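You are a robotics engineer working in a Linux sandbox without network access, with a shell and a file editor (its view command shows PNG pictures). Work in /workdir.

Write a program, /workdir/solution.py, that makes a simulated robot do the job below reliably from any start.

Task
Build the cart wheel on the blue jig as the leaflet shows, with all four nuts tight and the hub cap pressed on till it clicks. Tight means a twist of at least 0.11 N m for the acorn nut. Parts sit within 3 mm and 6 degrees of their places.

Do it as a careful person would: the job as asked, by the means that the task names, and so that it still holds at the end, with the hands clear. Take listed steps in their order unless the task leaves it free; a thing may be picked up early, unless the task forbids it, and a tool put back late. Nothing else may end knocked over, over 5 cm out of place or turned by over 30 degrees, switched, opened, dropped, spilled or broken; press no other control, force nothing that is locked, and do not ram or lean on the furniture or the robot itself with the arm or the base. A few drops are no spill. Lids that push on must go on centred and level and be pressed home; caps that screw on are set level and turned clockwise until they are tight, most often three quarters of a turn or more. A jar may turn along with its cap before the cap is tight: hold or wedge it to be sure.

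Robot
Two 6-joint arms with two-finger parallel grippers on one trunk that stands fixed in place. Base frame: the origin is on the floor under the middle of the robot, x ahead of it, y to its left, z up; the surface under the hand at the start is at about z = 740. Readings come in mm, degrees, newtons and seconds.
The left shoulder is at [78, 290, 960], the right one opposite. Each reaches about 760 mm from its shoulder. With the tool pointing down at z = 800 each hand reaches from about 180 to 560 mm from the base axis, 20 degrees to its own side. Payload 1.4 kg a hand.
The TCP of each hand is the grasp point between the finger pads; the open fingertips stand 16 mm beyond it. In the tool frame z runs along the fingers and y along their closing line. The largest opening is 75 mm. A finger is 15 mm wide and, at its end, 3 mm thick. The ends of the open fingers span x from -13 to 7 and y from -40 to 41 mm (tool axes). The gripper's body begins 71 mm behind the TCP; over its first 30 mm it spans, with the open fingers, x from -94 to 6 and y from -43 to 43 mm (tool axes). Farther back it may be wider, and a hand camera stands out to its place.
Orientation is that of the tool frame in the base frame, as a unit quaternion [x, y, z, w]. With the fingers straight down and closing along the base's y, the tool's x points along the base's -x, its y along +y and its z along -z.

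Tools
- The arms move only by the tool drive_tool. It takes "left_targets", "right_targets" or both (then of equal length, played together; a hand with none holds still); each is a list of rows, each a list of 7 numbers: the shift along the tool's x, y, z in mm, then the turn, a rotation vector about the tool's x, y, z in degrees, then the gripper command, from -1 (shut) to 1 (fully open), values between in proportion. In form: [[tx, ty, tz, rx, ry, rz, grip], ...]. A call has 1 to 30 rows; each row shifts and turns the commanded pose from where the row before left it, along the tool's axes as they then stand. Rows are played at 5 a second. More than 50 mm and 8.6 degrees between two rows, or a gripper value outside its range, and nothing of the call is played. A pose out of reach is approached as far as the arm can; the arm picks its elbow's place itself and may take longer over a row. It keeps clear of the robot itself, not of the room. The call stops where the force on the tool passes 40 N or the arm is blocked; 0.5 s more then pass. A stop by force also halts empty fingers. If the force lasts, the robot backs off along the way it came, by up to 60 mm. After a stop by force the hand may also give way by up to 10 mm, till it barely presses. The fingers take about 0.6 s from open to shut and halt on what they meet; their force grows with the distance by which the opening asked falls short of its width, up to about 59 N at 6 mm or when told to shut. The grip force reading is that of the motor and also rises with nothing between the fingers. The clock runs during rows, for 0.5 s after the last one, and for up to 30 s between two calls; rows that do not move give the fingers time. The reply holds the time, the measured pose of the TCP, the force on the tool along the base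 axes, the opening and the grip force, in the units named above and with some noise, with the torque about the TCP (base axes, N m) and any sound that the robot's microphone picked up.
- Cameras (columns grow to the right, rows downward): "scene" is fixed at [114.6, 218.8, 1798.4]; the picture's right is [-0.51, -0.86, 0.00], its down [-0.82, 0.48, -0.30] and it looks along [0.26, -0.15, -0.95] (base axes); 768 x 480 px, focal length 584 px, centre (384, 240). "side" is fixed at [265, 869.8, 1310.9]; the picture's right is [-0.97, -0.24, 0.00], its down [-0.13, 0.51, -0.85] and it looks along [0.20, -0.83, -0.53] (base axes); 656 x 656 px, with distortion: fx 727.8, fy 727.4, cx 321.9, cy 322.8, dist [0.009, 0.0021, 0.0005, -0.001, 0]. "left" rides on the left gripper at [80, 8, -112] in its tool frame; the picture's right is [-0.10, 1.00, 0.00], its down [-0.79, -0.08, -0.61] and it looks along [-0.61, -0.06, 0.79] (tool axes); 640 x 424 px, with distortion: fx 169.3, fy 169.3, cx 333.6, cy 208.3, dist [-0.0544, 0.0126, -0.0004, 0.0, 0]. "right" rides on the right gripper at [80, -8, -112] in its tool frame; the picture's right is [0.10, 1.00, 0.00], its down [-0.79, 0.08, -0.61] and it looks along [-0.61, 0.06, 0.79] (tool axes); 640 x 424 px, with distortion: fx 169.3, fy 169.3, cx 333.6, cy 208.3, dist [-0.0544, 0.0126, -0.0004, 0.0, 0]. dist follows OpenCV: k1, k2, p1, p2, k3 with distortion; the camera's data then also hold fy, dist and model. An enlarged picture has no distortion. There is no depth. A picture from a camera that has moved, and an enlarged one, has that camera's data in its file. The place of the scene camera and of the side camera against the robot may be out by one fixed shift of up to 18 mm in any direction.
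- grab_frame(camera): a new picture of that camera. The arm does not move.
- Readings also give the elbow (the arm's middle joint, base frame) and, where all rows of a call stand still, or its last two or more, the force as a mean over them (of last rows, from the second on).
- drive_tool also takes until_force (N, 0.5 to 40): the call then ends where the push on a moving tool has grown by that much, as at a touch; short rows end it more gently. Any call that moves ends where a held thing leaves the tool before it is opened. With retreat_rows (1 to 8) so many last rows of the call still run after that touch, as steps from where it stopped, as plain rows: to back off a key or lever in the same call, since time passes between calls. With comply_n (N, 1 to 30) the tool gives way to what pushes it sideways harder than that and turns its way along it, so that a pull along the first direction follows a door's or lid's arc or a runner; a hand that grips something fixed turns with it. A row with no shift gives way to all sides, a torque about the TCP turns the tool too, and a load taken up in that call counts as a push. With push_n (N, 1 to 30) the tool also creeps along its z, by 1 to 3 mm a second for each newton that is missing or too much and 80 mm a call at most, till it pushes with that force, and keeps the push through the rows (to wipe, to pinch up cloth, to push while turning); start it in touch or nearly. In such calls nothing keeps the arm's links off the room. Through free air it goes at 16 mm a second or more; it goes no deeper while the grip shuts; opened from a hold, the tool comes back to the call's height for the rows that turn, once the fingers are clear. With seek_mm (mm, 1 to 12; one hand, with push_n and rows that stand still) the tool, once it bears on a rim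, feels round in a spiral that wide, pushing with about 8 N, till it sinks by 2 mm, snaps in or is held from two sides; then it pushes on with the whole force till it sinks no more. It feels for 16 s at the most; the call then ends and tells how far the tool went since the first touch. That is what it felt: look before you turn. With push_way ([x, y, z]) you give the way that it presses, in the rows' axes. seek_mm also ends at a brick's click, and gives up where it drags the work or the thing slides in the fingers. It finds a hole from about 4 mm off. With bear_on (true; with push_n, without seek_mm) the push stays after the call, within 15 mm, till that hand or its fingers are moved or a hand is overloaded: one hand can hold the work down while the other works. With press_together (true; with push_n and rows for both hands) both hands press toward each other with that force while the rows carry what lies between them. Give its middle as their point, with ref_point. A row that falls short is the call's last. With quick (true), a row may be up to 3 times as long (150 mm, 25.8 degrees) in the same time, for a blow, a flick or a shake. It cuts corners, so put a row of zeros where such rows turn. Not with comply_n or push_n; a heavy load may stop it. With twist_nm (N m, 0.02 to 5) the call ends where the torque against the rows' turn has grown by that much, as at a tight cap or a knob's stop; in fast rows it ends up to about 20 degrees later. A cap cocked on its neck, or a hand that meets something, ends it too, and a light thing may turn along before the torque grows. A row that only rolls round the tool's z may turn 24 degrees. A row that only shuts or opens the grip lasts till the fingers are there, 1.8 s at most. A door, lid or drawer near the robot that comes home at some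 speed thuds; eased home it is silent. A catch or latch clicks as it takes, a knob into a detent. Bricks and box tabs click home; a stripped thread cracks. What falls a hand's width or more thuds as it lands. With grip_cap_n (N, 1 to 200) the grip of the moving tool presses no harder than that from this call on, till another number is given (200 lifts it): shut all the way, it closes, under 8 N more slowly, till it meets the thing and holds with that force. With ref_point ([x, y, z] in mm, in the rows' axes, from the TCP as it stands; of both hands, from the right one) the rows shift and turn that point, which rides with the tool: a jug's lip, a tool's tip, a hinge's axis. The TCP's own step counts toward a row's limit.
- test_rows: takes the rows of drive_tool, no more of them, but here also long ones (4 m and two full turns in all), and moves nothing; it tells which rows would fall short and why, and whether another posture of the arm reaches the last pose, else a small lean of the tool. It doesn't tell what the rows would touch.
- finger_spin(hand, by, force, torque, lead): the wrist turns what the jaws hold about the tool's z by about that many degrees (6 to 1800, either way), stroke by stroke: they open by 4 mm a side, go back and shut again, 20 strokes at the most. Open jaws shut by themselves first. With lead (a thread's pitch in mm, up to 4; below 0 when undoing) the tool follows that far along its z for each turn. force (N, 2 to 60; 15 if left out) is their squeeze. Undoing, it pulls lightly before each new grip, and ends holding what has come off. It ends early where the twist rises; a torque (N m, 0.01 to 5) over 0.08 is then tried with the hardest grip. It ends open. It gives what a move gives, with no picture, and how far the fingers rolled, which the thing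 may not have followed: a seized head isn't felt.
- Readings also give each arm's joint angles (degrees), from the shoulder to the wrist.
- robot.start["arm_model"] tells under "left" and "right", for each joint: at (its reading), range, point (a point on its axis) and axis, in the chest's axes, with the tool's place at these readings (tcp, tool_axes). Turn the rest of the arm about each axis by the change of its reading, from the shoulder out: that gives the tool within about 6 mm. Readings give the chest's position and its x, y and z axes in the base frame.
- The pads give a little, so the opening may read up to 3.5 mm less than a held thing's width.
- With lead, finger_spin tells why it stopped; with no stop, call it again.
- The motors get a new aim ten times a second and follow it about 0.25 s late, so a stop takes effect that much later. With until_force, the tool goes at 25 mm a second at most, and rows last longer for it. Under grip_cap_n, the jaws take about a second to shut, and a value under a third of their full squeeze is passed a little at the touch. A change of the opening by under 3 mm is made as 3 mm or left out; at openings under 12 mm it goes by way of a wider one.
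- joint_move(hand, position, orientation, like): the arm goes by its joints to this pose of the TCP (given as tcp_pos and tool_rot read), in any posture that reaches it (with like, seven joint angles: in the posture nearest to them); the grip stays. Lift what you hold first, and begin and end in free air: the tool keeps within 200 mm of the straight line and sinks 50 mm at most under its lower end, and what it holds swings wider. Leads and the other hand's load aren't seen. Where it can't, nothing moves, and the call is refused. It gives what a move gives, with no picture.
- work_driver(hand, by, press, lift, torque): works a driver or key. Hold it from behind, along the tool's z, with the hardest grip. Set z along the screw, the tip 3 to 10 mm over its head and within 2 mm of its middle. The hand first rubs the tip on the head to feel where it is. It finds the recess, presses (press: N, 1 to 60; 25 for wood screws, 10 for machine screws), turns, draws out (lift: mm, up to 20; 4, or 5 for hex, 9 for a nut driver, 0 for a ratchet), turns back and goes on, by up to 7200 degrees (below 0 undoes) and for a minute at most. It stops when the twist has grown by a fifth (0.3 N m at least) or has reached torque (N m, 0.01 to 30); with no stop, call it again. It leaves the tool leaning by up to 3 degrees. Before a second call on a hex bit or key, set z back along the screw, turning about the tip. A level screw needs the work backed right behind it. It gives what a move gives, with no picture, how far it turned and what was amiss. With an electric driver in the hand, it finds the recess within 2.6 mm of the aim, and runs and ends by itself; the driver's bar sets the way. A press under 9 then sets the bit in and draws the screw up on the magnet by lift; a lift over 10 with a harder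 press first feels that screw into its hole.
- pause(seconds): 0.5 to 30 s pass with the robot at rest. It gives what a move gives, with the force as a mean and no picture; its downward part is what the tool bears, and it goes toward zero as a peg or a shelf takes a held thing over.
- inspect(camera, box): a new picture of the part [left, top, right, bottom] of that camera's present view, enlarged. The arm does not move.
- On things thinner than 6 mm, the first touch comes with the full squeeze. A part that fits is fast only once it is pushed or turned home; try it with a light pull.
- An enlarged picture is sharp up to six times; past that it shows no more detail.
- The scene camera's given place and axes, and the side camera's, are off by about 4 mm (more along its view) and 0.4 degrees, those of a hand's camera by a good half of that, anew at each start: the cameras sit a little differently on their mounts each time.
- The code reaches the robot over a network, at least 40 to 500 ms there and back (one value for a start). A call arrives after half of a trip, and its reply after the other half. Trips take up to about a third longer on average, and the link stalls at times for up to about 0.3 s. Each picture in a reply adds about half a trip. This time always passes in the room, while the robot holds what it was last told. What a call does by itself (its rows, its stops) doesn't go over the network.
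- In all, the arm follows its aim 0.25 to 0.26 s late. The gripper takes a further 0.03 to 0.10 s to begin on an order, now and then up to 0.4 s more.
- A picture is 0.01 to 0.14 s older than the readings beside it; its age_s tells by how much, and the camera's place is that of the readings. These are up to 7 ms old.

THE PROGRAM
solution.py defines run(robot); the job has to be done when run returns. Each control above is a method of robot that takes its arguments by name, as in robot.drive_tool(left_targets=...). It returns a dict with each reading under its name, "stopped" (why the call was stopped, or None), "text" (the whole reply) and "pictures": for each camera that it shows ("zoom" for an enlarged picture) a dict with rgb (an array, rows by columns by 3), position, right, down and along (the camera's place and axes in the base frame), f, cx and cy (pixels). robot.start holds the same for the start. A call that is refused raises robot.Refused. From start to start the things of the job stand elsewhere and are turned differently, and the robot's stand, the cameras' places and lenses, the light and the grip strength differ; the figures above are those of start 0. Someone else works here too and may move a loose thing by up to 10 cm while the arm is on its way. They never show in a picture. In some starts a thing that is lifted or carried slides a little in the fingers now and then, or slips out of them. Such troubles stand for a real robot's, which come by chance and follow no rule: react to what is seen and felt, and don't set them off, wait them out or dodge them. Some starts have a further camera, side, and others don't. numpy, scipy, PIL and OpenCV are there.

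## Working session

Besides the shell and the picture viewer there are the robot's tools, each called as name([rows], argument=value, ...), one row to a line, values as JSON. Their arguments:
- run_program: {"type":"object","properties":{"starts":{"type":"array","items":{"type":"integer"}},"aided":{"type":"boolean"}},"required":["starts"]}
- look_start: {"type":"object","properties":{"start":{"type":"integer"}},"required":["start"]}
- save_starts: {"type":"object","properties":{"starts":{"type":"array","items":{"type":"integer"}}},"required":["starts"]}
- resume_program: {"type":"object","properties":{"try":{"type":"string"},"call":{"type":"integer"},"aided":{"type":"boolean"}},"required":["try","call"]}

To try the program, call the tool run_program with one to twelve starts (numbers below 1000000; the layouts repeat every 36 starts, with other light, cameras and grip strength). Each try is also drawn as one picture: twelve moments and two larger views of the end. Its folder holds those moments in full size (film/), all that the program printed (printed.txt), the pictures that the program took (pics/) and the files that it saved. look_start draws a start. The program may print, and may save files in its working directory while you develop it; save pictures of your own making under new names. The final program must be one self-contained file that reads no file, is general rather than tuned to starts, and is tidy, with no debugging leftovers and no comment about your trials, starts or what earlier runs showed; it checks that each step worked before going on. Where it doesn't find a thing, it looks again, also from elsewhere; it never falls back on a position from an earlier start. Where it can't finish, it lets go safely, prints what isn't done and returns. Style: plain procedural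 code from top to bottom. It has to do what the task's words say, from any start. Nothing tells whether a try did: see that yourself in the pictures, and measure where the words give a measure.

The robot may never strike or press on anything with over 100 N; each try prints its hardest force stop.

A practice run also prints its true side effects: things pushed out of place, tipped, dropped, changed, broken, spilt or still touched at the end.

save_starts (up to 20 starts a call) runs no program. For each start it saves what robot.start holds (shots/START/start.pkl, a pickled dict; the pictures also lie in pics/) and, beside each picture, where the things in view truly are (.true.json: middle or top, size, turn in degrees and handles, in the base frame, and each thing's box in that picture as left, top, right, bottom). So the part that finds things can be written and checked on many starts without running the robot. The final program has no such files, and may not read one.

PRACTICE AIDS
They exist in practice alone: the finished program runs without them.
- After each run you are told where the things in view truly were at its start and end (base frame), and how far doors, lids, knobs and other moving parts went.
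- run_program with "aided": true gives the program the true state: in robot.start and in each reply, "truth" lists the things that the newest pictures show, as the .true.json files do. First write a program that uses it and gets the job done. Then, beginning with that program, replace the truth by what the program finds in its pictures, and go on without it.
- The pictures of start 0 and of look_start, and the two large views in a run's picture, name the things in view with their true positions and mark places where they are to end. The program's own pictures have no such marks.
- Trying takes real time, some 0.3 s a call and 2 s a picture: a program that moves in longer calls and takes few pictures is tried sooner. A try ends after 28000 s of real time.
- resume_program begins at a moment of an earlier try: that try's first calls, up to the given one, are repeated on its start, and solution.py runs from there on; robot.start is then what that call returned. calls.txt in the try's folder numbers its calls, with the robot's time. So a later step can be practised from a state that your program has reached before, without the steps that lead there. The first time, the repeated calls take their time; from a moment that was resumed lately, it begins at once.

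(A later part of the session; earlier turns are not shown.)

run_program(starts=[52,39,42,44,37,41,45,48,49,51,53,55])

```text
start 52: the program ran to its end; ended at 2340 s after 1486 calls; force stops 0; side effects: none; picture: runs/052_start52/film.png
truly, at the start (base frame, mm): red rim half middle [408.0, -216.0, 766.0], turned -108.0 degrees; white rim half middle [620.0, -119.0, 748.0], turned -106.0 degrees; ribbed cart tire middle [449.0, 262.0, 761.0], turned -94.0 degrees; flanged bearing middle [332.0, 450.0, 746.0], turned -99.0 degrees; flanged bearing middle [438.0, 472.0, 746.0], turned -13.0 degrees; brass spacer middle [494.0, 415.0, 754.0], turned -50.0 degrees; orange dust seal middle [347.0, -388.0, 744.0], turned -75.0 degrees; rim bolt middle [393.0, 16.0, 751.0], turned -54.0 degrees; yellow zinc washer middle [702.0, 174.0, 758.0], turned -98.0 degrees; rim bolt middle [414.0, -19.0, 751.0], turned -68.0 degrees; yellow zinc washer middle [695.0, 132.0, 758.0], turned -98.0 degrees; rim bolt middle [404.0, 79.0, 751.0], turned -79.0 degrees; yellow zinc washer middle [689.0, 91.0, 758.0], turned -98.0 degrees; rim bolt middle [380.0, -74.0, 751.0], turned -94.0 degrees; yellow zinc washer middle [683.0, 49.0, 758.0], turned -98.0 degrees; acorn nut middle [550.0, -276.0, 751.0], turned -37.0 degrees
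truly, at the end (base frame, mm): red rim half middle [510.0, 25.0, 778.0], turned -91.0 degrees; white rim half middle [511.0, 24.0, 793.0], turned -90.0 degrees; ribbed cart tire middle [510.0, 25.0, 776.0], turned -106.0 degrees; flanged bearing middle [510.0, 25.0, 760.0], turned 179.0 degrees; flanged bearing middle [510.0, 25.0, 801.0], turned -72.0 degrees; brass spacer middle [510.0, 25.0, 780.0], turned -100.0 degrees; orange dust seal middle [510.0, 26.0, 811.0], turned -19.0 degrees; rim bolt middle [538.0, 53.0, 788.0], turned -34.0 degrees; yellow zinc washer middle [482.0, 53.0, 789.0], turned -84.0 degrees; rim bolt middle [482.0, 53.0, 788.0], turned -98.0 degrees; yellow zinc washer middle [492.0, -13.0, 790.0], turned -35.0 degrees; rim bolt middle [482.0, -3.0, 788.0], turned -97.0 degrees; yellow zinc washer middle [538.0, 52.0, 789.0], turned -62.0 degrees; rim bolt middle [538.0, -4.0, 788.0], turned -90.0 degrees; yellow zinc washer middle [538.0, -4.0, 789.0], turned -75.0 degrees; acorn nut middle [481.0, -3.0, 802.0], turned 40.0 degrees

start 39: the program ran to its end; ended at 3369 s after 1794 calls; force stops 0; side effects: none; picture: runs/052_start39/film.png
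truly, at the start (base frame, mm): red rim half middle [383.0, -173.0, 766.0], turned -85.0 degrees; white rim half middle [598.0, -157.0, 748.0], turned -76.0 degrees; ribbed cart tire middle [417.0, 300.0, 761.0], turned -87.0 degrees; flanged bearing middle [337.0, 469.0, 746.0], turned -110.0 degrees; flanged bearing middle [482.0, 442.0, 746.0], turned 9.0 degrees; brass spacer middle [591.0, 460.0, 754.0], turned -108.0 degrees; orange dust seal middle [371.0, -324.0, 744.0], turned -114.0 degrees; rim bolt middle [322.0, 89.0, 751.0], turned -116.0 degrees; yellow zinc washer middle [668.0, 258.0, 758.0], turned -96.0 degrees; rim bolt middle [417.0, 106.0, 751.0], turned -110.0 degrees; yellow zinc washer middle [663.0, 216.0, 758.0], turned -96.0 degrees; rim bolt middle [401.0, 33.0, 751.0], turned -60.0 degrees; yellow zinc washer middle [658.0, 174.0, 758.0], turned -96.0 degrees; rim bolt middle [350.0, -7.0, 751.0], turned -71.0 degrees; yellow zinc washer middle [654.0, 133.0, 758.0], turned -96.0 degrees; acorn nut middle [530.0, -269.0, 751.0], turned 32.0 degrees
truly, at the end (base frame, mm): red rim half middle [510.0, 75.0, 778.0], turned -90.0 degrees; white rim half middle [510.0, 75.0, 793.0], turned -89.0 degrees; ribbed cart tire middle [510.0, 76.0, 776.0], turned -117.0 degrees; flanged bearing middle [510.0, 75.0, 760.0], turned 171.0 degrees; flanged bearing middle [510.0, 75.0, 801.0], turned -35.0 degrees; brass spacer middle [510.0, 75.0, 780.0], turned -153.0 degrees; orange dust seal middle [510.0, 75.0, 811.0], turned -65.0 degrees; rim bolt middle [538.0, 47.0, 788.0], turned -157.0 degrees; yellow zinc washer middle [481.0, 103.0, 789.0], turned -60.0 degrees; rim bolt middle [482.0, 103.0, 788.0], turned -157.0 degrees; yellow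 zinc washer middle [481.0, 47.0, 789.0], turned -29.0 degrees; rim bolt middle [482.0, 47.0, 788.0], turned -98.0 degrees; yellow zinc washer middle [538.0, 104.0, 789.0], turned 13.0 degrees; rim bolt middle [538.0, 103.0, 788.0], turned -37.0 degrees; yellow zinc washer middle [539.0, 47.0, 789.0], turned -63.0 degrees; acorn nut middle [482.0, 103.0, 802.0], turned 122.0 degrees
the red rim half has slipped out of the fingers

start 42: the program ran to its end; ended at 2535 s after 1527 calls; force stops 0; side effects: none; picture: runs/052_start42/film.png
truly, at the start (base frame, mm): red rim half middle [407.0, -187.0, 766.0], turned -73.0 degrees; white rim half middle [648.0, -208.0, 748.0], turned -112.0 degrees; ribbed cart tire middle [431.0, 273.0, 761.0], turned -99.0 degrees; flanged bearing middle [377.0, 431.0, 746.0], turned -90.0 degrees; flanged bearing middle [438.0, 477.0, 746.0], turned 15.0 degrees; brass spacer middle [494.0, 466.0, 754.0], turned -65.0 degrees; orange dust seal middle [364.0, -321.0, 744.0], turned -61.0 degrees; rim bolt middle [393.0, 111.0, 751.0], turned -90.0 degrees; yellow zinc washer middle [638.0, 225.0, 758.0], turned -90.0 degrees; rim bolt middle [327.0, 34.0, 751.0], turned -66.0 degrees; yellow zinc washer middle [638.0, 183.0, 758.0], turned -90.0 degrees; rim bolt middle [391.0, -75.0, 751.0], turned -78.0 degrees; yellow zinc washer middle [638.0, 141.0, 758.0], turned -90.0 degrees; rim bolt middle [415.0, 69.0, 751.0], turned -83.0 degrees; yellow zinc washer middle [638.0, 99.0, 758.0], turned -90.0 degrees; acorn nut middle [428.0, -350.0, 751.0], turned 8.0 degrees
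truly, at the end (base frame, mm): red rim half middle [510.0, 25.0, 778.0], turned -91.0 degrees; white rim half middle [511.0, 25.0, 793.0], turned -89.0 degrees; ribbed cart tire middle [510.0, 25.0, 776.0], turned -92.0 degrees; flanged bearing middle [510.0, 25.0, 760.0], turned -153.0 degrees; flanged bearing middle [510.0, 25.0, 801.0], turned -58.0 degrees; brass spacer middle [510.0, 25.0, 780.0], turned -116.0 degrees; orange dust seal middle [510.0, 25.0, 812.0], turned -8.0 degrees; rim bolt middle [482.0, -3.0, 788.0], turned -98.0 degrees; yellow zinc washer middle [482.0, 54.0, 789.0], turned -52.0 degrees; rim bolt middle [538.0, -3.0, 788.0], turned -37.0 degrees; yellow zinc washer middle [482.0, -3.0, 789.0], turned -43.0 degrees; rim bolt middle [538.0, 53.0, 788.0], turned -94.0 degrees; yellow zinc washer middle [538.0, -4.0, 789.0], turned -71.0 degrees; rim bolt middle [482.0, 53.0, 788.0], turned -96.0 degrees; yellow zinc washer middle [538.0, 53.0, 789.0], turned -8.0 degrees; acorn nut middle [538.0, 53.0, 802.0], turned 124.0 degrees

start 44: the program ran to its end; ended at 3032 s after 1624 calls; force stops 0; side effects: none; picture: runs/052_start44/film.png
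truly, at the start (base frame, mm): 
truly, at the end (base frame, mm): red rim half middle [510.0, 25.0, 778.0], turned -90.0 degrees; white rim half middle [511.0, 25.0, 793.0], turned -89.0 degrees; ribbed cart tire middle [510.0, 26.0, 776.0], turned -62.0 degrees; flanged bearing middle [510.0, 25.0, 760.0], turned -142.0 degrees; flanged bearing middle [510.0, 25.0, 801.0], turned -40.0 degrees; brass spacer middle [510.0, 25.0, 780.0], turned -128.0 degrees; orange dust seal middle [509.0, 25.0, 812.0], turned -15.0 degrees; rim bolt middle [482.0, 53.0, 788.0], turned -38.0 degrees; yellow zinc washer middle [482.0, 54.0, 789.0], turned -178.0 degrees; rim bolt middle [538.0, -3.0, 788.0], turned -157.0 degrees; yellow zinc washer middle [482.0, -3.0, 789.0], turned 178.0 degrees; rim bolt middle [482.0, -3.0, 788.0], turned -38.0 degrees; yellow zinc washer middle [538.0, 53.0, 789.0], turned 171.0 degrees; rim bolt middle [539.0, 53.0, 788.0], turned -92.0 degrees; yellow zinc washer middle [538.0, -4.0, 789.0], turned -72.0 degrees; acorn nut middle [539.0, 53.0, 802.0], turned 107.0 degrees
the tyre hangs askew in the fingers

start 37: the program ran to its end; ended at 2134 s after 1450 calls; force stops 0; side effects: none; picture: runs/052_start37/film.png
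truly, at the start (base frame, mm): red rim half middle [421.0, -203.0, 766.0], turned -92.0 degrees; white rim half middle [633.0, -236.0, 748.0], turned -94.0 degrees; ribbed cart tire middle [442.0, 274.0, 761.0], turned -95.0 degrees; flanged bearing middle [349.0, 461.0, 746.0], turned -104.0 degrees; flanged bearing middle [537.0, 448.0, 746.0], turned -11.0 degrees; brass spacer middle [615.0, 463.0, 754.0], turned -91.0 degrees; orange dust seal middle [404.0, -345.0, 744.0], turned -88.0 degrees; rim bolt middle [397.0, 26.0, 751.0], turned -107.0 degrees; yellow zinc washer middle [624.0, 265.0, 758.0], turned -83.0 degrees; rim bolt middle [351.0, 27.0, 751.0], turned -72.0 degrees; yellow zinc washer middle [628.0, 223.0, 758.0], turned -83.0 degrees; rim bolt middle [381.0, 97.0, 751.0], turned -79.0 degrees; yellow zinc washer middle [633.0, 181.0, 758.0], turned -83.0 degrees; rim bolt middle [486.0, -96.0, 751.0], turned -93.0 degrees; yellow zinc washer middle [638.0, 140.0, 758.0], turned -83.0 degrees; acorn nut middle [457.0, -306.0, 751.0], turned -21.0 degrees
truly, at the end (base frame, mm): red rim half middle [510.0, 25.0, 778.0], turned -90.0 degrees; white rim half middle [511.0, 25.0, 793.0], turned -89.0 degrees; ribbed cart tire middle [510.0, 25.0, 776.0], turned -151.0 degrees; flanged bearing middle [510.0, 25.0, 760.0], turned -174.0 degrees; flanged bearing middle [510.0, 25.0, 801.0], turned -63.0 degrees; brass spacer middle [510.0, 25.0, 780.0], turned -141.0 degrees; orange dust seal middle [510.0, 25.0, 811.0], turned -40.0 degrees; rim bolt middle [482.0, -3.0, 788.0], turned -98.0 degrees; yellow zinc washer middle [539.0, -4.0, 789.0], turned -33.0 degrees; rim bolt middle [538.0, -3.0, 788.0], turned -97.0 degrees; yellow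 zinc washer middle [537.0, 53.0, 789.0], turned -14.0 degrees; rim bolt middle [538.0, 53.0, 788.0], turned -93.0 degrees; yellow zinc washer middle [482.0, -3.0, 789.0], turned -111.0 degrees; rim bolt middle [482.0, 53.0, 788.0], turned -98.0 degrees; yellow zinc washer middle [482.0, 53.0, 789.0], turned -55.0 degrees; acorn nut middle [538.0, -3.0, 802.0], turned 81.0 degrees

start 41: the program ran to its end; ended at 829 s after 625 calls; force stops 0; side effects: none; picture: runs/052_start41/film.png
truly, at the start (base frame, mm): red rim half middle [414.0, -186.0, 766.0], turned -81.0 degrees; white rim half middle [599.0, -214.0, 748.0], turned -105.0 degrees; ribbed cart tire middle [434.0, 271.0, 761.0], turned -82.0 degrees; flanged bearing middle [392.0, 484.0, 746.0], turned -81.0 degrees; flanged bearing middle [513.0, 457.0, 746.0], turned -36.0 degrees; brass spacer middle [629.0, 364.0, 754.0], turned -100.0 degrees; orange dust seal middle [342.0, -356.0, 744.0], turned -112.0 degrees; rim bolt middle [404.0, 11.0, 751.0], turned -96.0 degrees; yellow zinc washer middle [639.0, 239.0, 758.0], turned -85.0 degrees; rim bolt middle [344.0, 42.0, 751.0], turned -65.0 degrees; yellow zinc washer middle [643.0, 197.0, 758.0], turned -85.0 degrees; rim bolt middle [343.0, -22.0, 751.0], turned -117.0 degrees; yellow zinc washer middle [646.0, 155.0, 758.0], turned -85.0 degrees; rim bolt middle [387.0, -24.0, 751.0], turned -96.0 degrees; yellow zinc washer middle [649.0, 113.0, 758.0], turned -85.0 degrees; acorn nut middle [477.0, -297.0, 751.0], turned -4.0 degrees
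truly, at the end (base frame, mm): red rim half middle [414.0, -186.0, 766.0], turned -81.0 degrees; white rim half middle [599.0, -214.0, 748.0], turned -105.0 degrees; ribbed cart tire middle [434.0, 271.0, 761.0], turned -82.0 degrees; flanged bearing middle [510.0, 25.0, 760.0], turned -153.0 degrees; flanged bearing middle [513.0, 457.0, 746.0], turned -36.0 degrees; brass spacer middle [634.0, 320.0, 750.0], turned 177.0 degrees; orange dust seal middle [342.0, -356.0, 744.0], turned -112.0 degrees; rim bolt middle [482.0, 53.0, 788.0], turned -88.0 degrees; yellow zinc washer middle [639.0, 239.0, 758.0], turned -85.0 degrees; rim bolt middle [538.0, -3.0, 788.0], turned -91.0 degrees; yellow zinc washer middle [643.0, 197.0, 758.0], turned -85.0 degrees; rim bolt middle [538.0, 53.0, 788.0], turned -90.0 degrees; yellow zinc washer middle [646.0, 155.0, 758.0], turned -85.0 degrees; rim bolt middle [482.0, -4.0, 788.0], turned -90.0 degrees; yellow zinc washer middle [649.0, 113.0, 758.0], turned -85.0 degrees; acorn nut middle [477.0, -297.0, 751.0], turned -4.0 degrees
the spacer has slipped out of the fingers
TROUBLE 5 Trouble('no spacer was found')

start 45: the program ran to its end; ended at 2325 s after 1626 calls; force stops 1, the hardest at 40 N; side effects: none; picture: runs/052_start45/film.png
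truly, at the start (base frame, mm): red rim half middle [397.0, -161.0, 766.0], turned -93.0 degrees; white rim half middle [603.0, -168.0, 748.0], turned -90.0 degrees; ribbed cart tire middle [417.0, 271.0, 761.0], turned -92.0 degrees; flanged bearing middle [403.0, 486.0, 746.0], turned -84.0 degrees; flanged bearing middle [453.0, 429.0, 746.0], turned -29.0 degrees; brass spacer middle [586.0, 345.0, 754.0], turned -58.0 degrees; orange dust seal middle [431.0, -405.0, 744.0], turned -121.0 degrees; rim bolt middle [382.0, 98.0, 751.0], turned -106.0 degrees; yellow zinc washer middle [590.0, 194.0, 758.0], turned -71.0 degrees; rim bolt middle [358.0, 137.0, 751.0], turned -79.0 degrees; yellow zinc washer middle [603.0, 155.0, 758.0], turned -72.0 degrees; rim bolt middle [358.0, -15.0, 751.0], turned -106.0 degrees; yellow zinc washer middle [616.0, 115.0, 758.0], turned -72.0 degrees; rim bolt middle [340.0, 42.0, 751.0], turned -69.0 degrees; yellow zinc washer middle [630.0, 75.0, 758.0], turned -72.0 degrees; acorn nut middle [362.0, -292.0, 751.0], turned -7.0 degrees
truly, at the end (base frame, mm): red rim half middle [510.0, 25.0, 778.0], turned -90.0 degrees; white rim half middle [511.0, 25.0, 793.0], turned -89.0 degrees; ribbed cart tire middle [510.0, 25.0, 776.0], turned -91.0 degrees; flanged bearing middle [510.0, 25.0, 760.0], turned -153.0 degrees; flanged bearing middle [510.0, 25.0, 801.0], turned -82.0 degrees; brass spacer middle [510.0, 25.0, 780.0], turned -95.0 degrees; orange dust seal middle [511.0, 25.0, 812.0], turned -70.0 degrees; rim bolt middle [482.0, 53.0, 788.0], turned -98.0 degrees; yellow zinc washer middle [537.0, 53.0, 789.0], turned -14.0 degrees; rim bolt middle [538.0, 53.0, 788.0], turned -94.0 degrees; yellow zinc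 washer middle [482.0, -4.0, 789.0], turned -57.0 degrees; rim bolt middle [482.0, -3.0, 788.0], turned -97.0 degrees; yellow zinc washer middle [481.0, 53.0, 789.0], turned -62.0 degrees; rim bolt middle [538.0, -3.0, 788.0], turned -97.0 degrees; yellow zinc washer middle [539.0, -4.0, 789.0], turned -54.0 degrees; acorn nut middle [538.0, -3.0, 802.0], turned 66.0 degrees
the nut does not go into its place

start 48: the program ran to its end; ended at 2891 s after 1516 calls; force stops 0; side effects: none; picture: runs/052_start48/film.png
truly, at the start (base frame, mm): red rim half middle [390.0, -202.0, 766.0], turned -93.0 degrees; white rim half middle [592.0, -140.0, 748.0], turned -91.0 degrees; ribbed cart tire middle [418.0, 265.0, 761.0], turned -88.0 degrees; flanged bearing middle [356.0, 441.0, 746.0], turned -73.0 degrees; flanged bearing middle [526.0, 412.0, 746.0], turned 1.0 degrees; brass spacer middle [498.0, 465.0, 754.0], turned -84.0 degrees; orange dust seal middle [344.0, -377.0, 744.0], turned -66.0 degrees; rim bolt middle [443.0, 132.0, 751.0], turned -80.0 degrees; yellow zinc washer middle [570.0, 328.0, 758.0], turned -86.0 degrees; rim bolt middle [333.0, 106.0, 751.0], turned -95.0 degrees; yellow zinc washer middle [573.0, 286.0, 758.0], turned -86.0 degrees; rim bolt middle [405.0, -71.0, 751.0], turned -77.0 degrees; yellow zinc washer middle [576.0, 244.0, 758.0], turned -86.0 degrees; rim bolt middle [349.0, 16.0, 751.0], turned -87.0 degrees; yellow zinc washer middle [579.0, 202.0, 758.0], turned -86.0 degrees; acorn nut middle [452.0, -320.0, 751.0], turned -15.0 degrees
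truly, at the end (base frame, mm): red rim half middle [510.0, 25.0, 778.0], turned -91.0 degrees; white rim half middle [511.0, 25.0, 793.0], turned -89.0 degrees; ribbed cart tire middle [510.0, 25.0, 776.0], turned -84.0 degrees; flanged bearing middle [510.0, 25.0, 760.0], turned -150.0 degrees; flanged bearing middle [510.0, 25.0, 801.0], turned -46.0 degrees; brass spacer middle [510.0, 25.0, 780.0], turned -137.0 degrees; orange dust seal middle [510.0, 25.0, 811.0], turned -10.0 degrees; rim bolt middle [482.0, 53.0, 788.0], turned -98.0 degrees; yellow zinc washer middle [539.0, -4.0, 789.0], turned 158.0 degrees; rim bolt middle [538.0, -3.0, 788.0], turned -97.0 degrees; yellow zinc washer middle [538.0, 53.0, 789.0], turned -27.0 degrees; rim bolt middle [482.0, -3.0, 788.0], turned -98.0 degrees; yellow zinc washer middle [482.0, -3.0, 789.0], turned -36.0 degrees; rim bolt middle [538.0, 53.0, 788.0], turned -93.0 degrees; yellow zinc washer middle [482.0, 53.0, 789.0], turned -65.0 degrees; acorn nut middle [538.0, -3.0, 802.0], turned 141.0 degrees

start 49: the program ran to its end; ended at 2418 s after 1483 calls; force stops 0; side effects: none; picture: runs/052_start49/film.png
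truly, at the start (base frame, mm): red rim half middle [406.0, -217.0, 766.0], turned -90.0 degrees; white rim half middle [589.0, -148.0, 748.0], turned -69.0 degrees; ribbed cart tire middle [456.0, 272.0, 761.0], turned -81.0 degrees; flanged bearing middle [376.0, 445.0, 746.0], turned -65.0 degrees; flanged bearing middle [452.0, 458.0, 746.0], turned -5.0 degrees; brass spacer middle [515.0, 428.0, 754.0], turned -62.0 degrees; orange dust seal middle [342.0, -324.0, 744.0], turned -92.0 degrees; rim bolt middle [338.0, 89.0, 751.0], turned -121.0 degrees; yellow zinc washer middle [629.0, 195.0, 758.0], turned -81.0 degrees; rim bolt middle [374.0, 124.0, 751.0], turned -89.0 degrees; yellow zinc washer middle [636.0, 154.0, 758.0], turned -81.0 degrees; rim bolt middle [373.0, -34.0, 751.0], turned -82.0 degrees; yellow zinc washer middle [642.0, 112.0, 758.0], turned -81.0 degrees; rim bolt middle [399.0, 19.0, 751.0], turned -59.0 degrees; yellow zinc washer middle [649.0, 71.0, 758.0], turned -81.0 degrees; acorn nut middle [462.0, -313.0, 751.0], turned -14.0 degrees
truly, at the end (base frame, mm): red rim half middle [510.0, 25.0, 778.0], turned -91.0 degrees; white rim half middle [510.0, 25.0, 793.0], turned 1.0 degrees; ribbed cart tire middle [510.0, 26.0, 776.0], turned -142.0 degrees; flanged bearing middle [510.0, 25.0, 760.0], turned -136.0 degrees; flanged bearing middle [510.0, 25.0, 801.0], turned -60.0 degrees; brass spacer middle [510.0, 25.0, 780.0], turned -104.0 degrees; orange dust seal middle [509.0, 25.0, 811.0], turned -50.0 degrees; rim bolt middle [538.0, -3.0, 788.0], turned -157.0 degrees; yellow zinc washer middle [538.0, 53.0, 789.0], turned -40.0 degrees; rim bolt middle [482.0, -3.0, 788.0], turned -98.0 degrees; yellow zinc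 washer middle [481.0, -4.0, 789.0], turned -33.0 degrees; rim bolt middle [538.0, 53.0, 788.0], turned -97.0 degrees; yellow zinc washer middle [481.0, 53.0, 789.0], turned -52.0 degrees; rim bolt middle [482.0, 53.0, 788.0], turned -39.0 degrees; yellow zinc washer middle [538.0, -4.0, 789.0], turned -74.0 degrees; acorn nut middle [482.0, -3.0, 802.0], turned 147.0 degrees

start 51: the program ran to its end; ended at 2265 s after 1419 calls; force stops 0; side effects: none; picture: runs/052_start51/film.png
truly, at the start (base frame, mm): red rim half middle [408.0, -181.0, 766.0], turned -70.0 degrees; white rim half middle [661.0, -196.0, 748.0], turned -93.0 degrees; ribbed cart tire middle [466.0, 255.0, 761.0], turned -95.0 degrees; flanged bearing middle [373.0, 459.0, 746.0], turned -114.0 degrees; flanged bearing middle [427.0, 455.0, 746.0], turned 0.0 degrees; brass spacer middle [543.0, 421.0, 754.0], turned -116.0 degrees; orange dust seal middle [338.0, -341.0, 744.0], turned -83.0 degrees; rim bolt middle [415.0, -16.0, 751.0], turned -53.0 degrees; yellow zinc washer middle [623.0, 275.0, 758.0], turned -90.0 degrees; rim bolt middle [322.0, -43.0, 751.0], turned -63.0 degrees; yellow zinc washer middle [623.0, 233.0, 758.0], turned -90.0 degrees; rim bolt middle [358.0, -22.0, 751.0], turned -112.0 degrees; yellow zinc washer middle [623.0, 191.0, 758.0], turned -90.0 degrees; rim bolt middle [384.0, 36.0, 751.0], turned -85.0 degrees; yellow zinc washer middle [623.0, 149.0, 758.0], turned -90.0 degrees; acorn nut middle [450.0, -334.0, 751.0], turned 6.0 degrees
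truly, at the end (base frame, mm): red rim half middle [510.0, 25.0, 778.0], turned -91.0 degrees; white rim half middle [511.0, 25.0, 793.0], turned -89.0 degrees; ribbed cart tire middle [510.0, 25.0, 776.0], turned -86.0 degrees; flanged bearing middle [510.0, 25.0, 760.0], turned 170.0 degrees; flanged bearing middle [510.0, 25.0, 801.0], turned -57.0 degrees; brass spacer middle [510.0, 25.0, 780.0], turned -163.0 degrees; orange dust seal middle [509.0, 25.0, 811.0], turned -36.0 degrees; rim bolt middle [482.0, 53.0, 788.0], turned -98.0 degrees; yellow zinc washer middle [482.0, 54.0, 789.0], turned -64.0 degrees; rim bolt middle [538.0, -3.0, 788.0], turned -97.0 degrees; yellow zinc washer middle [481.0, -3.0, 789.0], turned -43.0 degrees; rim bolt middle [538.0, 53.0, 788.0], turned -95.0 degrees; yellow zinc washer middle [538.0, 53.0, 789.0], turned -46.0 degrees; rim bolt middle [482.0, -3.0, 788.0], turned -97.0 degrees; yellow zinc washer middle [539.0, -3.0, 789.0], turned -42.0 degrees; acorn nut middle [482.0, -3.0, 802.0], turned 152.0 degrees

start 53: the program ran to its end; ended at 2771 s after 1697 calls; force stops 0; side effects: none; picture: runs/052_start53/film.png
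truly, at the start (base frame, mm): red rim half middle [403.0, -188.0, 766.0], turned -86.0 degrees; white rim half middle [610.0, -152.0, 748.0], turned -87.0 degrees; ribbed cart tire middle [427.0, 274.0, 761.0], turned -96.0 degrees; flanged bearing middle [344.0, 435.0, 746.0], turned -85.0 degrees; flanged bearing middle [500.0, 475.0, 746.0], turned -29.0 degrees; brass spacer middle [594.0, 329.0, 754.0], turned -77.0 degrees; orange dust seal middle [429.0, -313.0, 744.0], turned -64.0 degrees; rim bolt middle [334.0, 88.0, 751.0], turned -92.0 degrees; yellow zinc washer middle [594.0, 273.0, 758.0], turned -96.0 degrees; rim bolt middle [399.0, -6.0, 751.0], turned -79.0 degrees; yellow zinc washer middle [590.0, 232.0, 758.0], turned -96.0 degrees; rim bolt middle [410.0, -47.0, 751.0], turned -118.0 degrees; yellow zinc washer middle [585.0, 190.0, 758.0], turned -96.0 degrees; rim bolt middle [323.0, 23.0, 751.0], turned -117.0 degrees; yellow zinc washer middle [581.0, 148.0, 758.0], turned -96.0 degrees; acorn nut middle [374.0, -302.0, 751.0], turned 1.0 degrees
truly, at the end (base frame, mm): red rim half middle [510.0, 25.0, 778.0], turned -90.0 degrees; white rim half middle [511.0, 25.0, 793.0], turned -89.0 degrees; ribbed cart tire middle [510.0, 25.0, 776.0], turned -105.0 degrees; flanged bearing middle [510.0, 25.0, 760.0], turned -159.0 degrees; flanged bearing middle [510.0, 25.0, 801.0], turned -84.0 degrees; brass spacer middle [510.0, 25.0, 780.0], turned -104.0 degrees; orange dust seal middle [510.0, 25.0, 811.0], turned -32.0 degrees; rim bolt middle [538.0, 53.0, 788.0], turned -97.0 degrees; yellow zinc washer middle [482.0, 53.0, 789.0], turned 163.0 degrees; rim bolt middle [482.0, -3.0, 788.0], turned -98.0 degrees; yellow zinc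 washer middle [481.0, -3.0, 789.0], turned -37.0 degrees; rim bolt middle [482.0, 53.0, 788.0], turned -98.0 degrees; yellow zinc washer middle [538.0, 53.0, 789.0], turned -19.0 degrees; rim bolt middle [538.0, -3.0, 788.0], turned -157.0 degrees; yellow zinc washer middle [538.0, -4.0, 789.0], turned 14.0 degrees; acorn nut middle [538.0, -3.0, 802.0], turned 66.0 degrees
the washer does not go into its place

start 55: the program ran to its end; ended at 2302 s after 1636 calls; force stops 0; side effects: none; picture: runs/052_start55/film.png
truly, at the start (base frame, mm): 
truly, at the end (base frame, mm): red rim half middle [510.0, 75.0, 778.0], turned -91.0 degrees; white rim half middle [510.0, 76.0, 793.0], turned -91.0 degrees; ribbed cart tire middle [510.0, 76.0, 776.0], turned -112.0 degrees; flanged bearing middle [510.0, 75.0, 760.0], turned -150.0 degrees; flanged bearing middle [510.0, 75.0, 801.0], turned -67.0 degrees; brass spacer middle [510.0, 75.0, 780.0], turned -96.0 degrees; orange dust seal middle [510.0, 76.0, 811.0], turned -34.0 degrees; rim bolt middle [482.0, 104.0, 788.0], turned -92.0 degrees; yellow zinc washer middle [539.0, 47.0, 789.0], turned -71.0 degrees; rim bolt middle [538.0, 103.0, 788.0], turned -96.0 degrees; yellow zinc washer middle [538.0, 103.0, 789.0], turned -50.0 degrees; rim bolt middle [538.0, 47.0, 788.0], turned -96.0 degrees; yellow zinc washer middle [482.0, 47.0, 789.0], turned -113.0 degrees; rim bolt middle [482.0, 47.0, 788.0], turned -98.0 degrees; yellow zinc washer middle [482.0, 104.0, 789.0], turned -43.0 degrees; acorn nut middle [538.0, 47.0, 802.0], turned 20.0 degrees
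the white rim half has slipped out of the fingers
```

```bash
cd /workdir; W=200 ./lg 052_start52 | awk '/STEP 12/{p=1} /STEP 13/{p=0} p' | head -90
```

```text
[639|838s] STEP 12 ('washer', (-28.28, -28.28))
[639|838s] grasp washer ((-13.897524363232094), 'left', (-48.24754692114482), 48, 0)
[641|844s] find_again washer 0.87 70 [1.93 -0.73 -2.46 0.15 -0.07 -0.]
[641|844s] grasp washer ((-14.663145822651611), 'left', (-48.24754692114482), 48, 0)
[644|848s] find_again washer 0.80 66 [-0.59 -1.25 -0.18 -0.13 -0.06 0.]
[649|853s] find_again washer 0.85 63 [-0.06 1.02 1.62 -0.09 -0.04 0.]
[655|859s] at grasp [-0.55 -0.44 2.1]
[656|862s] closed 18.10 [-0.49 -0.45 2.19] [2.1 -0.3 -0.2]
[658|864s] in hand 18.10 0.96 51 [0.71 -0.79 -0.19 -0.11 -0. 0.] [-3.2 0. -1.6]
[660|869s] ASIDE [514.62 519.61 740.] 292
[661|873s] >> stopped in row 10 (left hand): the held thing left the tool; the commanded pose is now the measured one
[666|879s] identify [439.55 432.98 742.] [('seal', 0.16, 86), ('spacer', 0.21, 68), ('washer', 0.53, 36)]
[668|882s] identify [439.55 432.98 742.] [('seal', 0.15, 146), ('spacer', 0.25, 116), ('washer', 0.88, 60)]
[668|882s] grasp washer ((-4.293052552716206), 'left', (20), 18, 0)
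[670|887s] find_again washer 0.88 70 [0.43 -0.17 -0.63 0.15 -0.01 0.]
[670|887s] grasp washer ((-4.2897121207396856), 'left', (20), 18, 0)
[672|889s] find_again washer 0.90 77 [0.32 0.17 -0.2 0.14 0.05 -0.]
[674|890s] find_again washer 0.90 81 [-0.11 -0.18 0.04 0.12 0.02 0.]
[677|894s] find_again washer 0.92 84 [-0.38 -0.21 -0.51 0.18 0.05 0.]
[677|894s] landed [-1.34 0.05 0.32]
[677|894s] at grasp [-1.34 0.05 0.32]
[678|896s] closed 17.00 [-1.26 -1.47 0.41] [-3.2 -0.9 4.6]
[680|898s] in hand 17.00 0.99 71 [0.21 0.28 -0.26 0.11 -0.37 -0.] [-0.3 0.2 -2.6]
[683|904s] sight 408 [('upp', 0.89, 140), ('tyr', 0.94, 121), ('whi', 0.95, 311), ('was', 0.72, 62)] [-0.24 -0.06 0.13 -0.24 0.62 0.] [-0.14 -0.03 0.11] [-0.2 0.41 -0.47]
[686|907s] sight 410 [('tyr', 0.92, 111), ('whi', 0.93, 310), ('was', 0.94, 62)] [-0.25 -0.08 0.26 0.03 -0.07 -0.] [0.06 0.21 0.41] [-0.01 0.05 -0.16]
[687|909s] line 1 7.35 [0.21 0.34 1.35 -0.62 -0.71 0.]
[689|909s] sight 412 [('tyr', 0.93, 111), ('whi', 0.95, 308), ('was', 0.95, 64)] [-0.09 -0.02 0.07 0.01 -0.02 -0.] [0.31 -0.03 0.52] [0.04 0.02 -0.05]
[689|909s] line 0 6.83 [0.13 0.2 0.83 -0.65 -0.73 0.]
[692|912s] sight 414 [('tyr', 0.93, 101), ('whi', 0.95, 284), ('was', 0.92, 47)] [0.12 0.08 -0.16 0.09 -0.26 -0.] [-0.21 -0.12 -0.27] [-0.03 -0.04 -0.06]
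[692|912s] enter [-0.89 1.03 5.81 0.07 0.04 0.66] [-3.9 3.5 0.4]
[695|914s] sight 416 [('tyr', 0.91, 101), ('whi', 0.96, 271), ('was', 0.81, 35)] [0.22 0.08 -0.19 0.02 -0.07 -0.] [-0.13 -0.04 -0.3] [-0.14 -0. 0.06]
[695|914s] lead 1 [-0.71 0.94 0.28 0.2 0.21 0.68] [-1.5 0.5 1.8]
[700|920s] sight 418 [('tyr', 0.91, 101), ('whi', 0.95, 297), ('was', 0.84, 32)] [-0.31 -0.2 -1.01 -0.36 -0.53 -0.] [1.42 -1.36 0.62] [0.08 0.04 0.27]
[700|920s] RESTS washer [-0.75 0.72 -0.28 -0.33 -0.26 0.68] 0.84
[700|920s] CHECKPOINT 13 real 1105 cpu 81
```

```bash
cd /workdir; W=200 ./lg 052_start41 | awk '/STEP 5/{p=1} p' | head -40; grep -n "JUMP\|AGAIN\|>>\|SLIP\|PUT BACK" runs/052_start*/log.txt | grep -v "heard: click\|heard: snap" | sed 's/  */ /g' | cut -c10-200
```

```text
[331|433s] STEP 5 ('spacer', (0, 0))
[331|433s] grasp spacer ((-4.620733820501232), 'left', (10), 36, 0)
[333|439s] find_again spacer 0.92 130 [6.7 3.27 -0.09 0.3 -0.35 0.]
[333|439s] grasp spacer ((-4.6311429032679845), 'left', (10), 36, 0)
[335|442s] find_again spacer 0.85 150 [-0.04 0.32 0.28 0.32 -0.23 0.]
[338|444s] find_again spacer 0.82 161 [0.23 -0.19 0.28 0.22 -0.04 0.]
[344|451s] at grasp [0.23 0.1 -1.53]
[345|452s] closed 17.70 [0.34 0.11 -1.59] [1.7 0.9 0.]
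[347|454s] in hand 17.70 0.78 119 [0.9 0.45 0.24 -0.05 -0.1 0.] [-0.6 -0.2 -3.5]
[348|457s] >> stopped in row 7 (left hand): the held thing left the tool; the commanded pose is now the measured one
[348|457s] SLIP [617.44 376.26 851.94]
[353|462s] identify [617.39 335.24 756.] [('seal', 0.37, 83), ('spacer', 0.26, 66), ('washer', 0.27, 38)]
[356|465s] identify [611.69 343.58 756.] [('seal', 0.3, 72), ('spacer', 0.22, 56), ('washer', 0.24, 32)]
[359|468s] identify [615.14 332.77 756.] [('seal', 0.36, 69), ('spacer', 0.25, 54), ('washer', 0.31, 30)]
[362|472s] identify [618.35 329.28 756.] [('seal', 0.27, 77), ('spacer', 0.18, 60), ('washer', 0.25, 34)]
[365|474s] identify [617.3 315.21 756.] [('seal', 0.59, 17), ('spacer', 0.4, 15), ('washer', 0.43, 15)]
[367|478s] identify [617.3 315.21 756.] [('seal', 0.11, 143), ('spacer', 0.21, 121), ('washer', 0.16, 64)]
[370|483s] identify [324.68 493.07 756.] [('seal', 0.01, 79), ('spacer', 0.01, 60), ('washer', 0.02, 32)]
[371|483s] identify [471.9 536.25 756.] [('seal', 0.01, 68), ('spacer', 0.02, 51), ('washer', 0.05, 28)]
[372|483s] identify [326.65 561.77 756.] [('seal', 0.02, 72), ('spacer', 0.01, 56), ('washer', 0.02, 30)]
[373|483s] identify [279.54 563.73 756.] [('seal', 0.08, 72), ('spacer', 0.11, 56), ('washer', 0.12, 30)]
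[374|483s] identify [460.12 451.85 756.] [('seal', 0.18, 52), ('spacer', 0.22, 34), ('washer', 0.21, 20)]
[375|483s] identify [379.64 497. 756.] [('seal', 0.03, 77), ('spacer', 0.01, 60), ('washer', 0.03, 32)]
[376|483s] identify [509.19 497. 756.] [('seal', 0.11, 51), ('spacer', 0.17, 33), ('washer', 0.1, 28)]
[377|483s] identify [375.72 440.07 756.] [('seal', 0.01, 83), ('spacer', 0.0, 65), ('washer', 0.01, 34)]
[380|489s] identify [652.75 123.98 756.] [('seal', 0.46, 55), ('spacer', 0.44, 55), ('washer', 0.76, 21)]
[388|500s] identify [647.84 121.74 756.] [('seal', 0.48, 50), ('spacer', 0.37, 54), ('washer', 0.94, 19)]
[401|517s] identify [343.41 -126.92 756.] [('seal', 0.07, 69), ('spacer', 0.2, 53), ('washer', 0.08, 25)]
[402|517s] identify [563.32 -301.67 756.] [('seal', 0.05, 63), ('spacer', 0.12, 54), ('washer', 0.11, 28)]
[407|522s] identify [588.76 -594.47 756.] [('seal', 0.22, 85), ('spacer', 0.33, 64), ('washer', 0.19, 34)]
[411|530s] on wheel []
[415|534s] on wheel []
[419|540s] on wheel [(array([530., 70., 750.]), 0.52, 16)]
[422|544s] identify [652.21 124.68 756.] [('seal', 0.44, 54), ('spacer', 0.44, 55), ('washer', 1.0, 22)]
[426|551s] identify [648.12 123.21 756.] [('seal', 0.38, 52), ('spacer', 0.35, 44), ('washer', 0.94, 16)]
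[435|571s] identify [617.64 329.71 756.] [('seal', 0.31, 77), ('spacer', 0.12, 61), ('washer', 0.33, 34)]
[449|593s] identify [470.29 530.36 756.] [('seal', 0.01, 69), ('spacer', 0.01, 53), ('washer', 0.01, 28)]
[450|593s] identify [326.98 493.06 756.] [('seal', 0.01, 79), ('spacer', 0.01, 60), ('washer', 0.0, 32)]
[451|593s] identify [325.02 555.88 756.] [('seal', 0.01, 72), ('spacer', 0.01, 57), ('washer', 0.01, 30)]
[452|593s] identify [281.83 553.91 756.] [('seal', 0.09, 71), ('spacer', 0.12, 57), ('washer', 0.11, 30)]
start37/log.txt:194:[297|367s] JUMP [ 1.38 -0.35 2.04] 71.40
start37/log.txt:274:[426|517s] JUMP [ 1.59 -1.13 0.46] 68.54
start37/log.txt:703:[1362|2033s] AGAIN [ 1.35 1.27 1.38 0.5 -0.09 -1.09]
start39/log.txt:108:[156|275s] AGAIN [-4.47 1.54 0.71 0.11 0.47 -0.66]
start39/log.txt:221:[339|559s] JUMP [ 0.64 -0.41 2.26] 84.32
start39/log.txt:259:[400|663s] >> stopped in row 6 (right hand): the held thing left the tool; the commanded pose is now the measured one
start39/log.txt:260:[400|663s] SLIP [ 386.99 -157.57 854.31]
start39/log.txt:319:[503|826s] JUMP [ 1.1 -0.27 3.6 ] 72.32
start41/log.txt:165:[259|349s] AGAIN [-1.34 1.12 3.11 -0.55 -1.16 -1.11]
start41/log.txt:210:[325|429s] JUMP [ 1.57 -0.6 4.07] 75.17
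start41/log.txt:224:[348|457s] >> stopped in row 7 (left hand): the held thing left the tool; the commanded pose is now the measured one
start41/log.txt:225:[348|457s] SLIP [617.44 376.26 851.94]
start41/log.txt:271:[518|693s] >> left hand out of reach, approached as far as the arm can: row 3 (row 3: the arm can't take that pose from this posture; short by 8.0 mm and 0.0 degrees)
start42/log.txt:191:[292|416s] JUMP [ 2.11 -1.73 3.98] 70.37
start42/log.txt:193:[294|416s] AGAIN [-0.32 0.11 5.12 0.28 -0.18 0.91]
start42/log.txt:278:[431|608s] JUMP [ 1.98 -1.42 3.61] 66.19
start42/log.txt:763:[1443|2421s] AGAIN [ 1.18 1.27 1.5 -0.27 -0.48 -0.22]
start44/log.txt:206:[318|532s] JUMP [ 1.24 -2.11 2.05] 65.86
start44/log.txt:290:[451|740s] JUMP [ 1.36 -1. 1.77] 60.97
start44/log.txt:311:[484|794s] PUT BACK the tyre hangs askew in the fingers
start44/log.txt:822:[1545|2902s] JUMP [0.74 0.56 2.54] 56.17
start45/log.txt:53:[84|106s] >> right hand out of reach, approached as far as the arm can: row 9 (row 9: the arm would meet the robot's body; short by 10.0 mm and 2.0 degrees)
start45/log.txt:230:[337|429s] JUMP [ 1.9 -1.12 3.78] 72.41
start45/log.txt:310:[455|564s] >> stopped in row 3 (left hand): the force on the tool passed its limit at 40 N (the readings are from after the stop); the commanded pose is now the measured o
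start45/log.txt:523:[836|968s] PUT BACK the nut does not go into its place
start48/log.txt:267:[384|641s] JUMP [ 1.38 -1.02 2.58] 70.72
start48/log.txt:352:[517|856s] JUMP [ 1.46 -0.88 2.34] 68.91
start49/log.txt:208:[308|450s] JUMP [ 1.54 -1.06 2.65] 70.79
start49/log.txt:292:[440|621s] JUMP [ 1.28 -0.79 2.5 ] 67.10
start51/log.txt:186:[283|392s] JUMP [ 1.26 -1.19 1.72] 68.94
start51/log.txt:268:[412|554s] JUMP [ 1.58 -1.16 2.54] 64.57
start51/log.txt:744:[1368|2193s] JUMP [0.85 0.17 1.82] 56.47
start52/log.txt:183:[289|390s] JUMP [ 1.17 -0.7 3.61] 74.68
start52/log.txt:270:[424|549s] JUMP [ 1.9 -0.96 4.86] 72.83
start52/log.txt:404:[661|873s] >> stopped in row 10 (left hand): the held thing left the tool; the commanded pose is now the measured one
start53/log.txt:190:[288|428s] JUMP [1.6 0.42 2.92] 77.58
start53/log.txt:279:[439|631s] JUMP [ 1.96 -0.28 4.75] 73.84
start53/log.txt:429:[702|999s] JUMP [ 5.97 -1.55 12.87] 63.50
start53/log.txt:432:[704|999s] AGAIN [ 4.87 -0.92 17.1 -0.62 -0.81 1.7 ]
start53/log.txt:523:[824|1124s] PUT BACK the washer does not go into its place
start53/log.txt:885:[1637|2679s] JUMP [0.8 0.69 2.13] 70.78
start55/log.txt:198:[308|374s] JUMP [ 0.99 -0.32 2.3 ] 85.24
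start55/log.txt:344:[560|670s] >> stopped in row 5 (right hand): the held thing left the tool; the commanded pose is now the measured one
start55/log.txt:345:[560|670s] SLIP [ 612.21 -128.89 860.71]
start55/log.txt:391:[651|772s] JUMP [ 2.56 -1.27 2.62] 75.46
start55/log.txt:393:[653|772s] AGAIN [ 0.91 0.06 5.92 0.79 0. -1.72]
start55/log.txt:440:[736|858s] JUMP [ 2.47 -0.95 2.35] 90.31
start55/log.txt:442:[738|858s] AGAIN [ 1.24 -0.33 6.99 0.47 0.8 0.1 ]
start55/log.txt:445:[742|862s] JUMP [ 0.74 -0.35 1.88] 90.36
```

```bash
cd /workdir && ls && wc -l src/* && cat final.sh st lg && ls runs | tail -30
```

```text
__pycache__
build.sh
dev
final.sh
lg
pics
runs
sheet.py
shots
solution.py
src
st
start0
v
    53 src/dbg.py
    94 src/p1_geom.py
   290 src/p2_arm.py
   257 src/p3_vision.py
   147 src/p4_shapes.py
   169 src/p5_setup.py
   230 src/p6_survey.py
   314 src/p7_pick.py
   575 src/p8_place.py
  2129 total
#!/bin/bash
cd /workdir; cat src/p[0-9]*.py | grep -v '  #D$' > solution.py; python -m py_compile solution.py && grep -n "dbg\|DEV" solution.py; wc -l solution.py
#!/bin/bash
# st UPTO [run/state] : builds the stepwise program; prints the call to resume from
cd /workdir; (echo "UPTO=$1; FROM='$2'"; cat dev/steps.py) > /tmp/e.py; ./build.sh /tmp/e.py
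[ -n "$2" ] && python -c "import pickle;print('call',pickle.load(open('runs/$2.pkl','rb'))[2])"; true
#!/bin/bash
# lg [run] : log of the newest (or given) run, squeezed
r=${1:-$(ls -t /workdir/runs | head -1)}; cat /workdir/runs/$r/log.txt | sed 's/  */ /g; s/\[ /[/g; s/ \]/]/g; s/np.float64//g; s/np.int64//g' | cut -c1-${W:-260}; tail -n 6 /workdir/runs/$r/printed.txt
045_start4
046_start0
046_start10
046_start11
046_start14
046_start16
046_start18
046_start2
046_start3
046_start4
046_start6
046_start7
046_start8
047_start0
048_start0
049_start0
050_start0
051_start0
052_start37
052_start39
052_start41
052_start42
052_start44
052_start45
052_start48
052_start49
052_start51
052_start52
052_start53
052_start55
```

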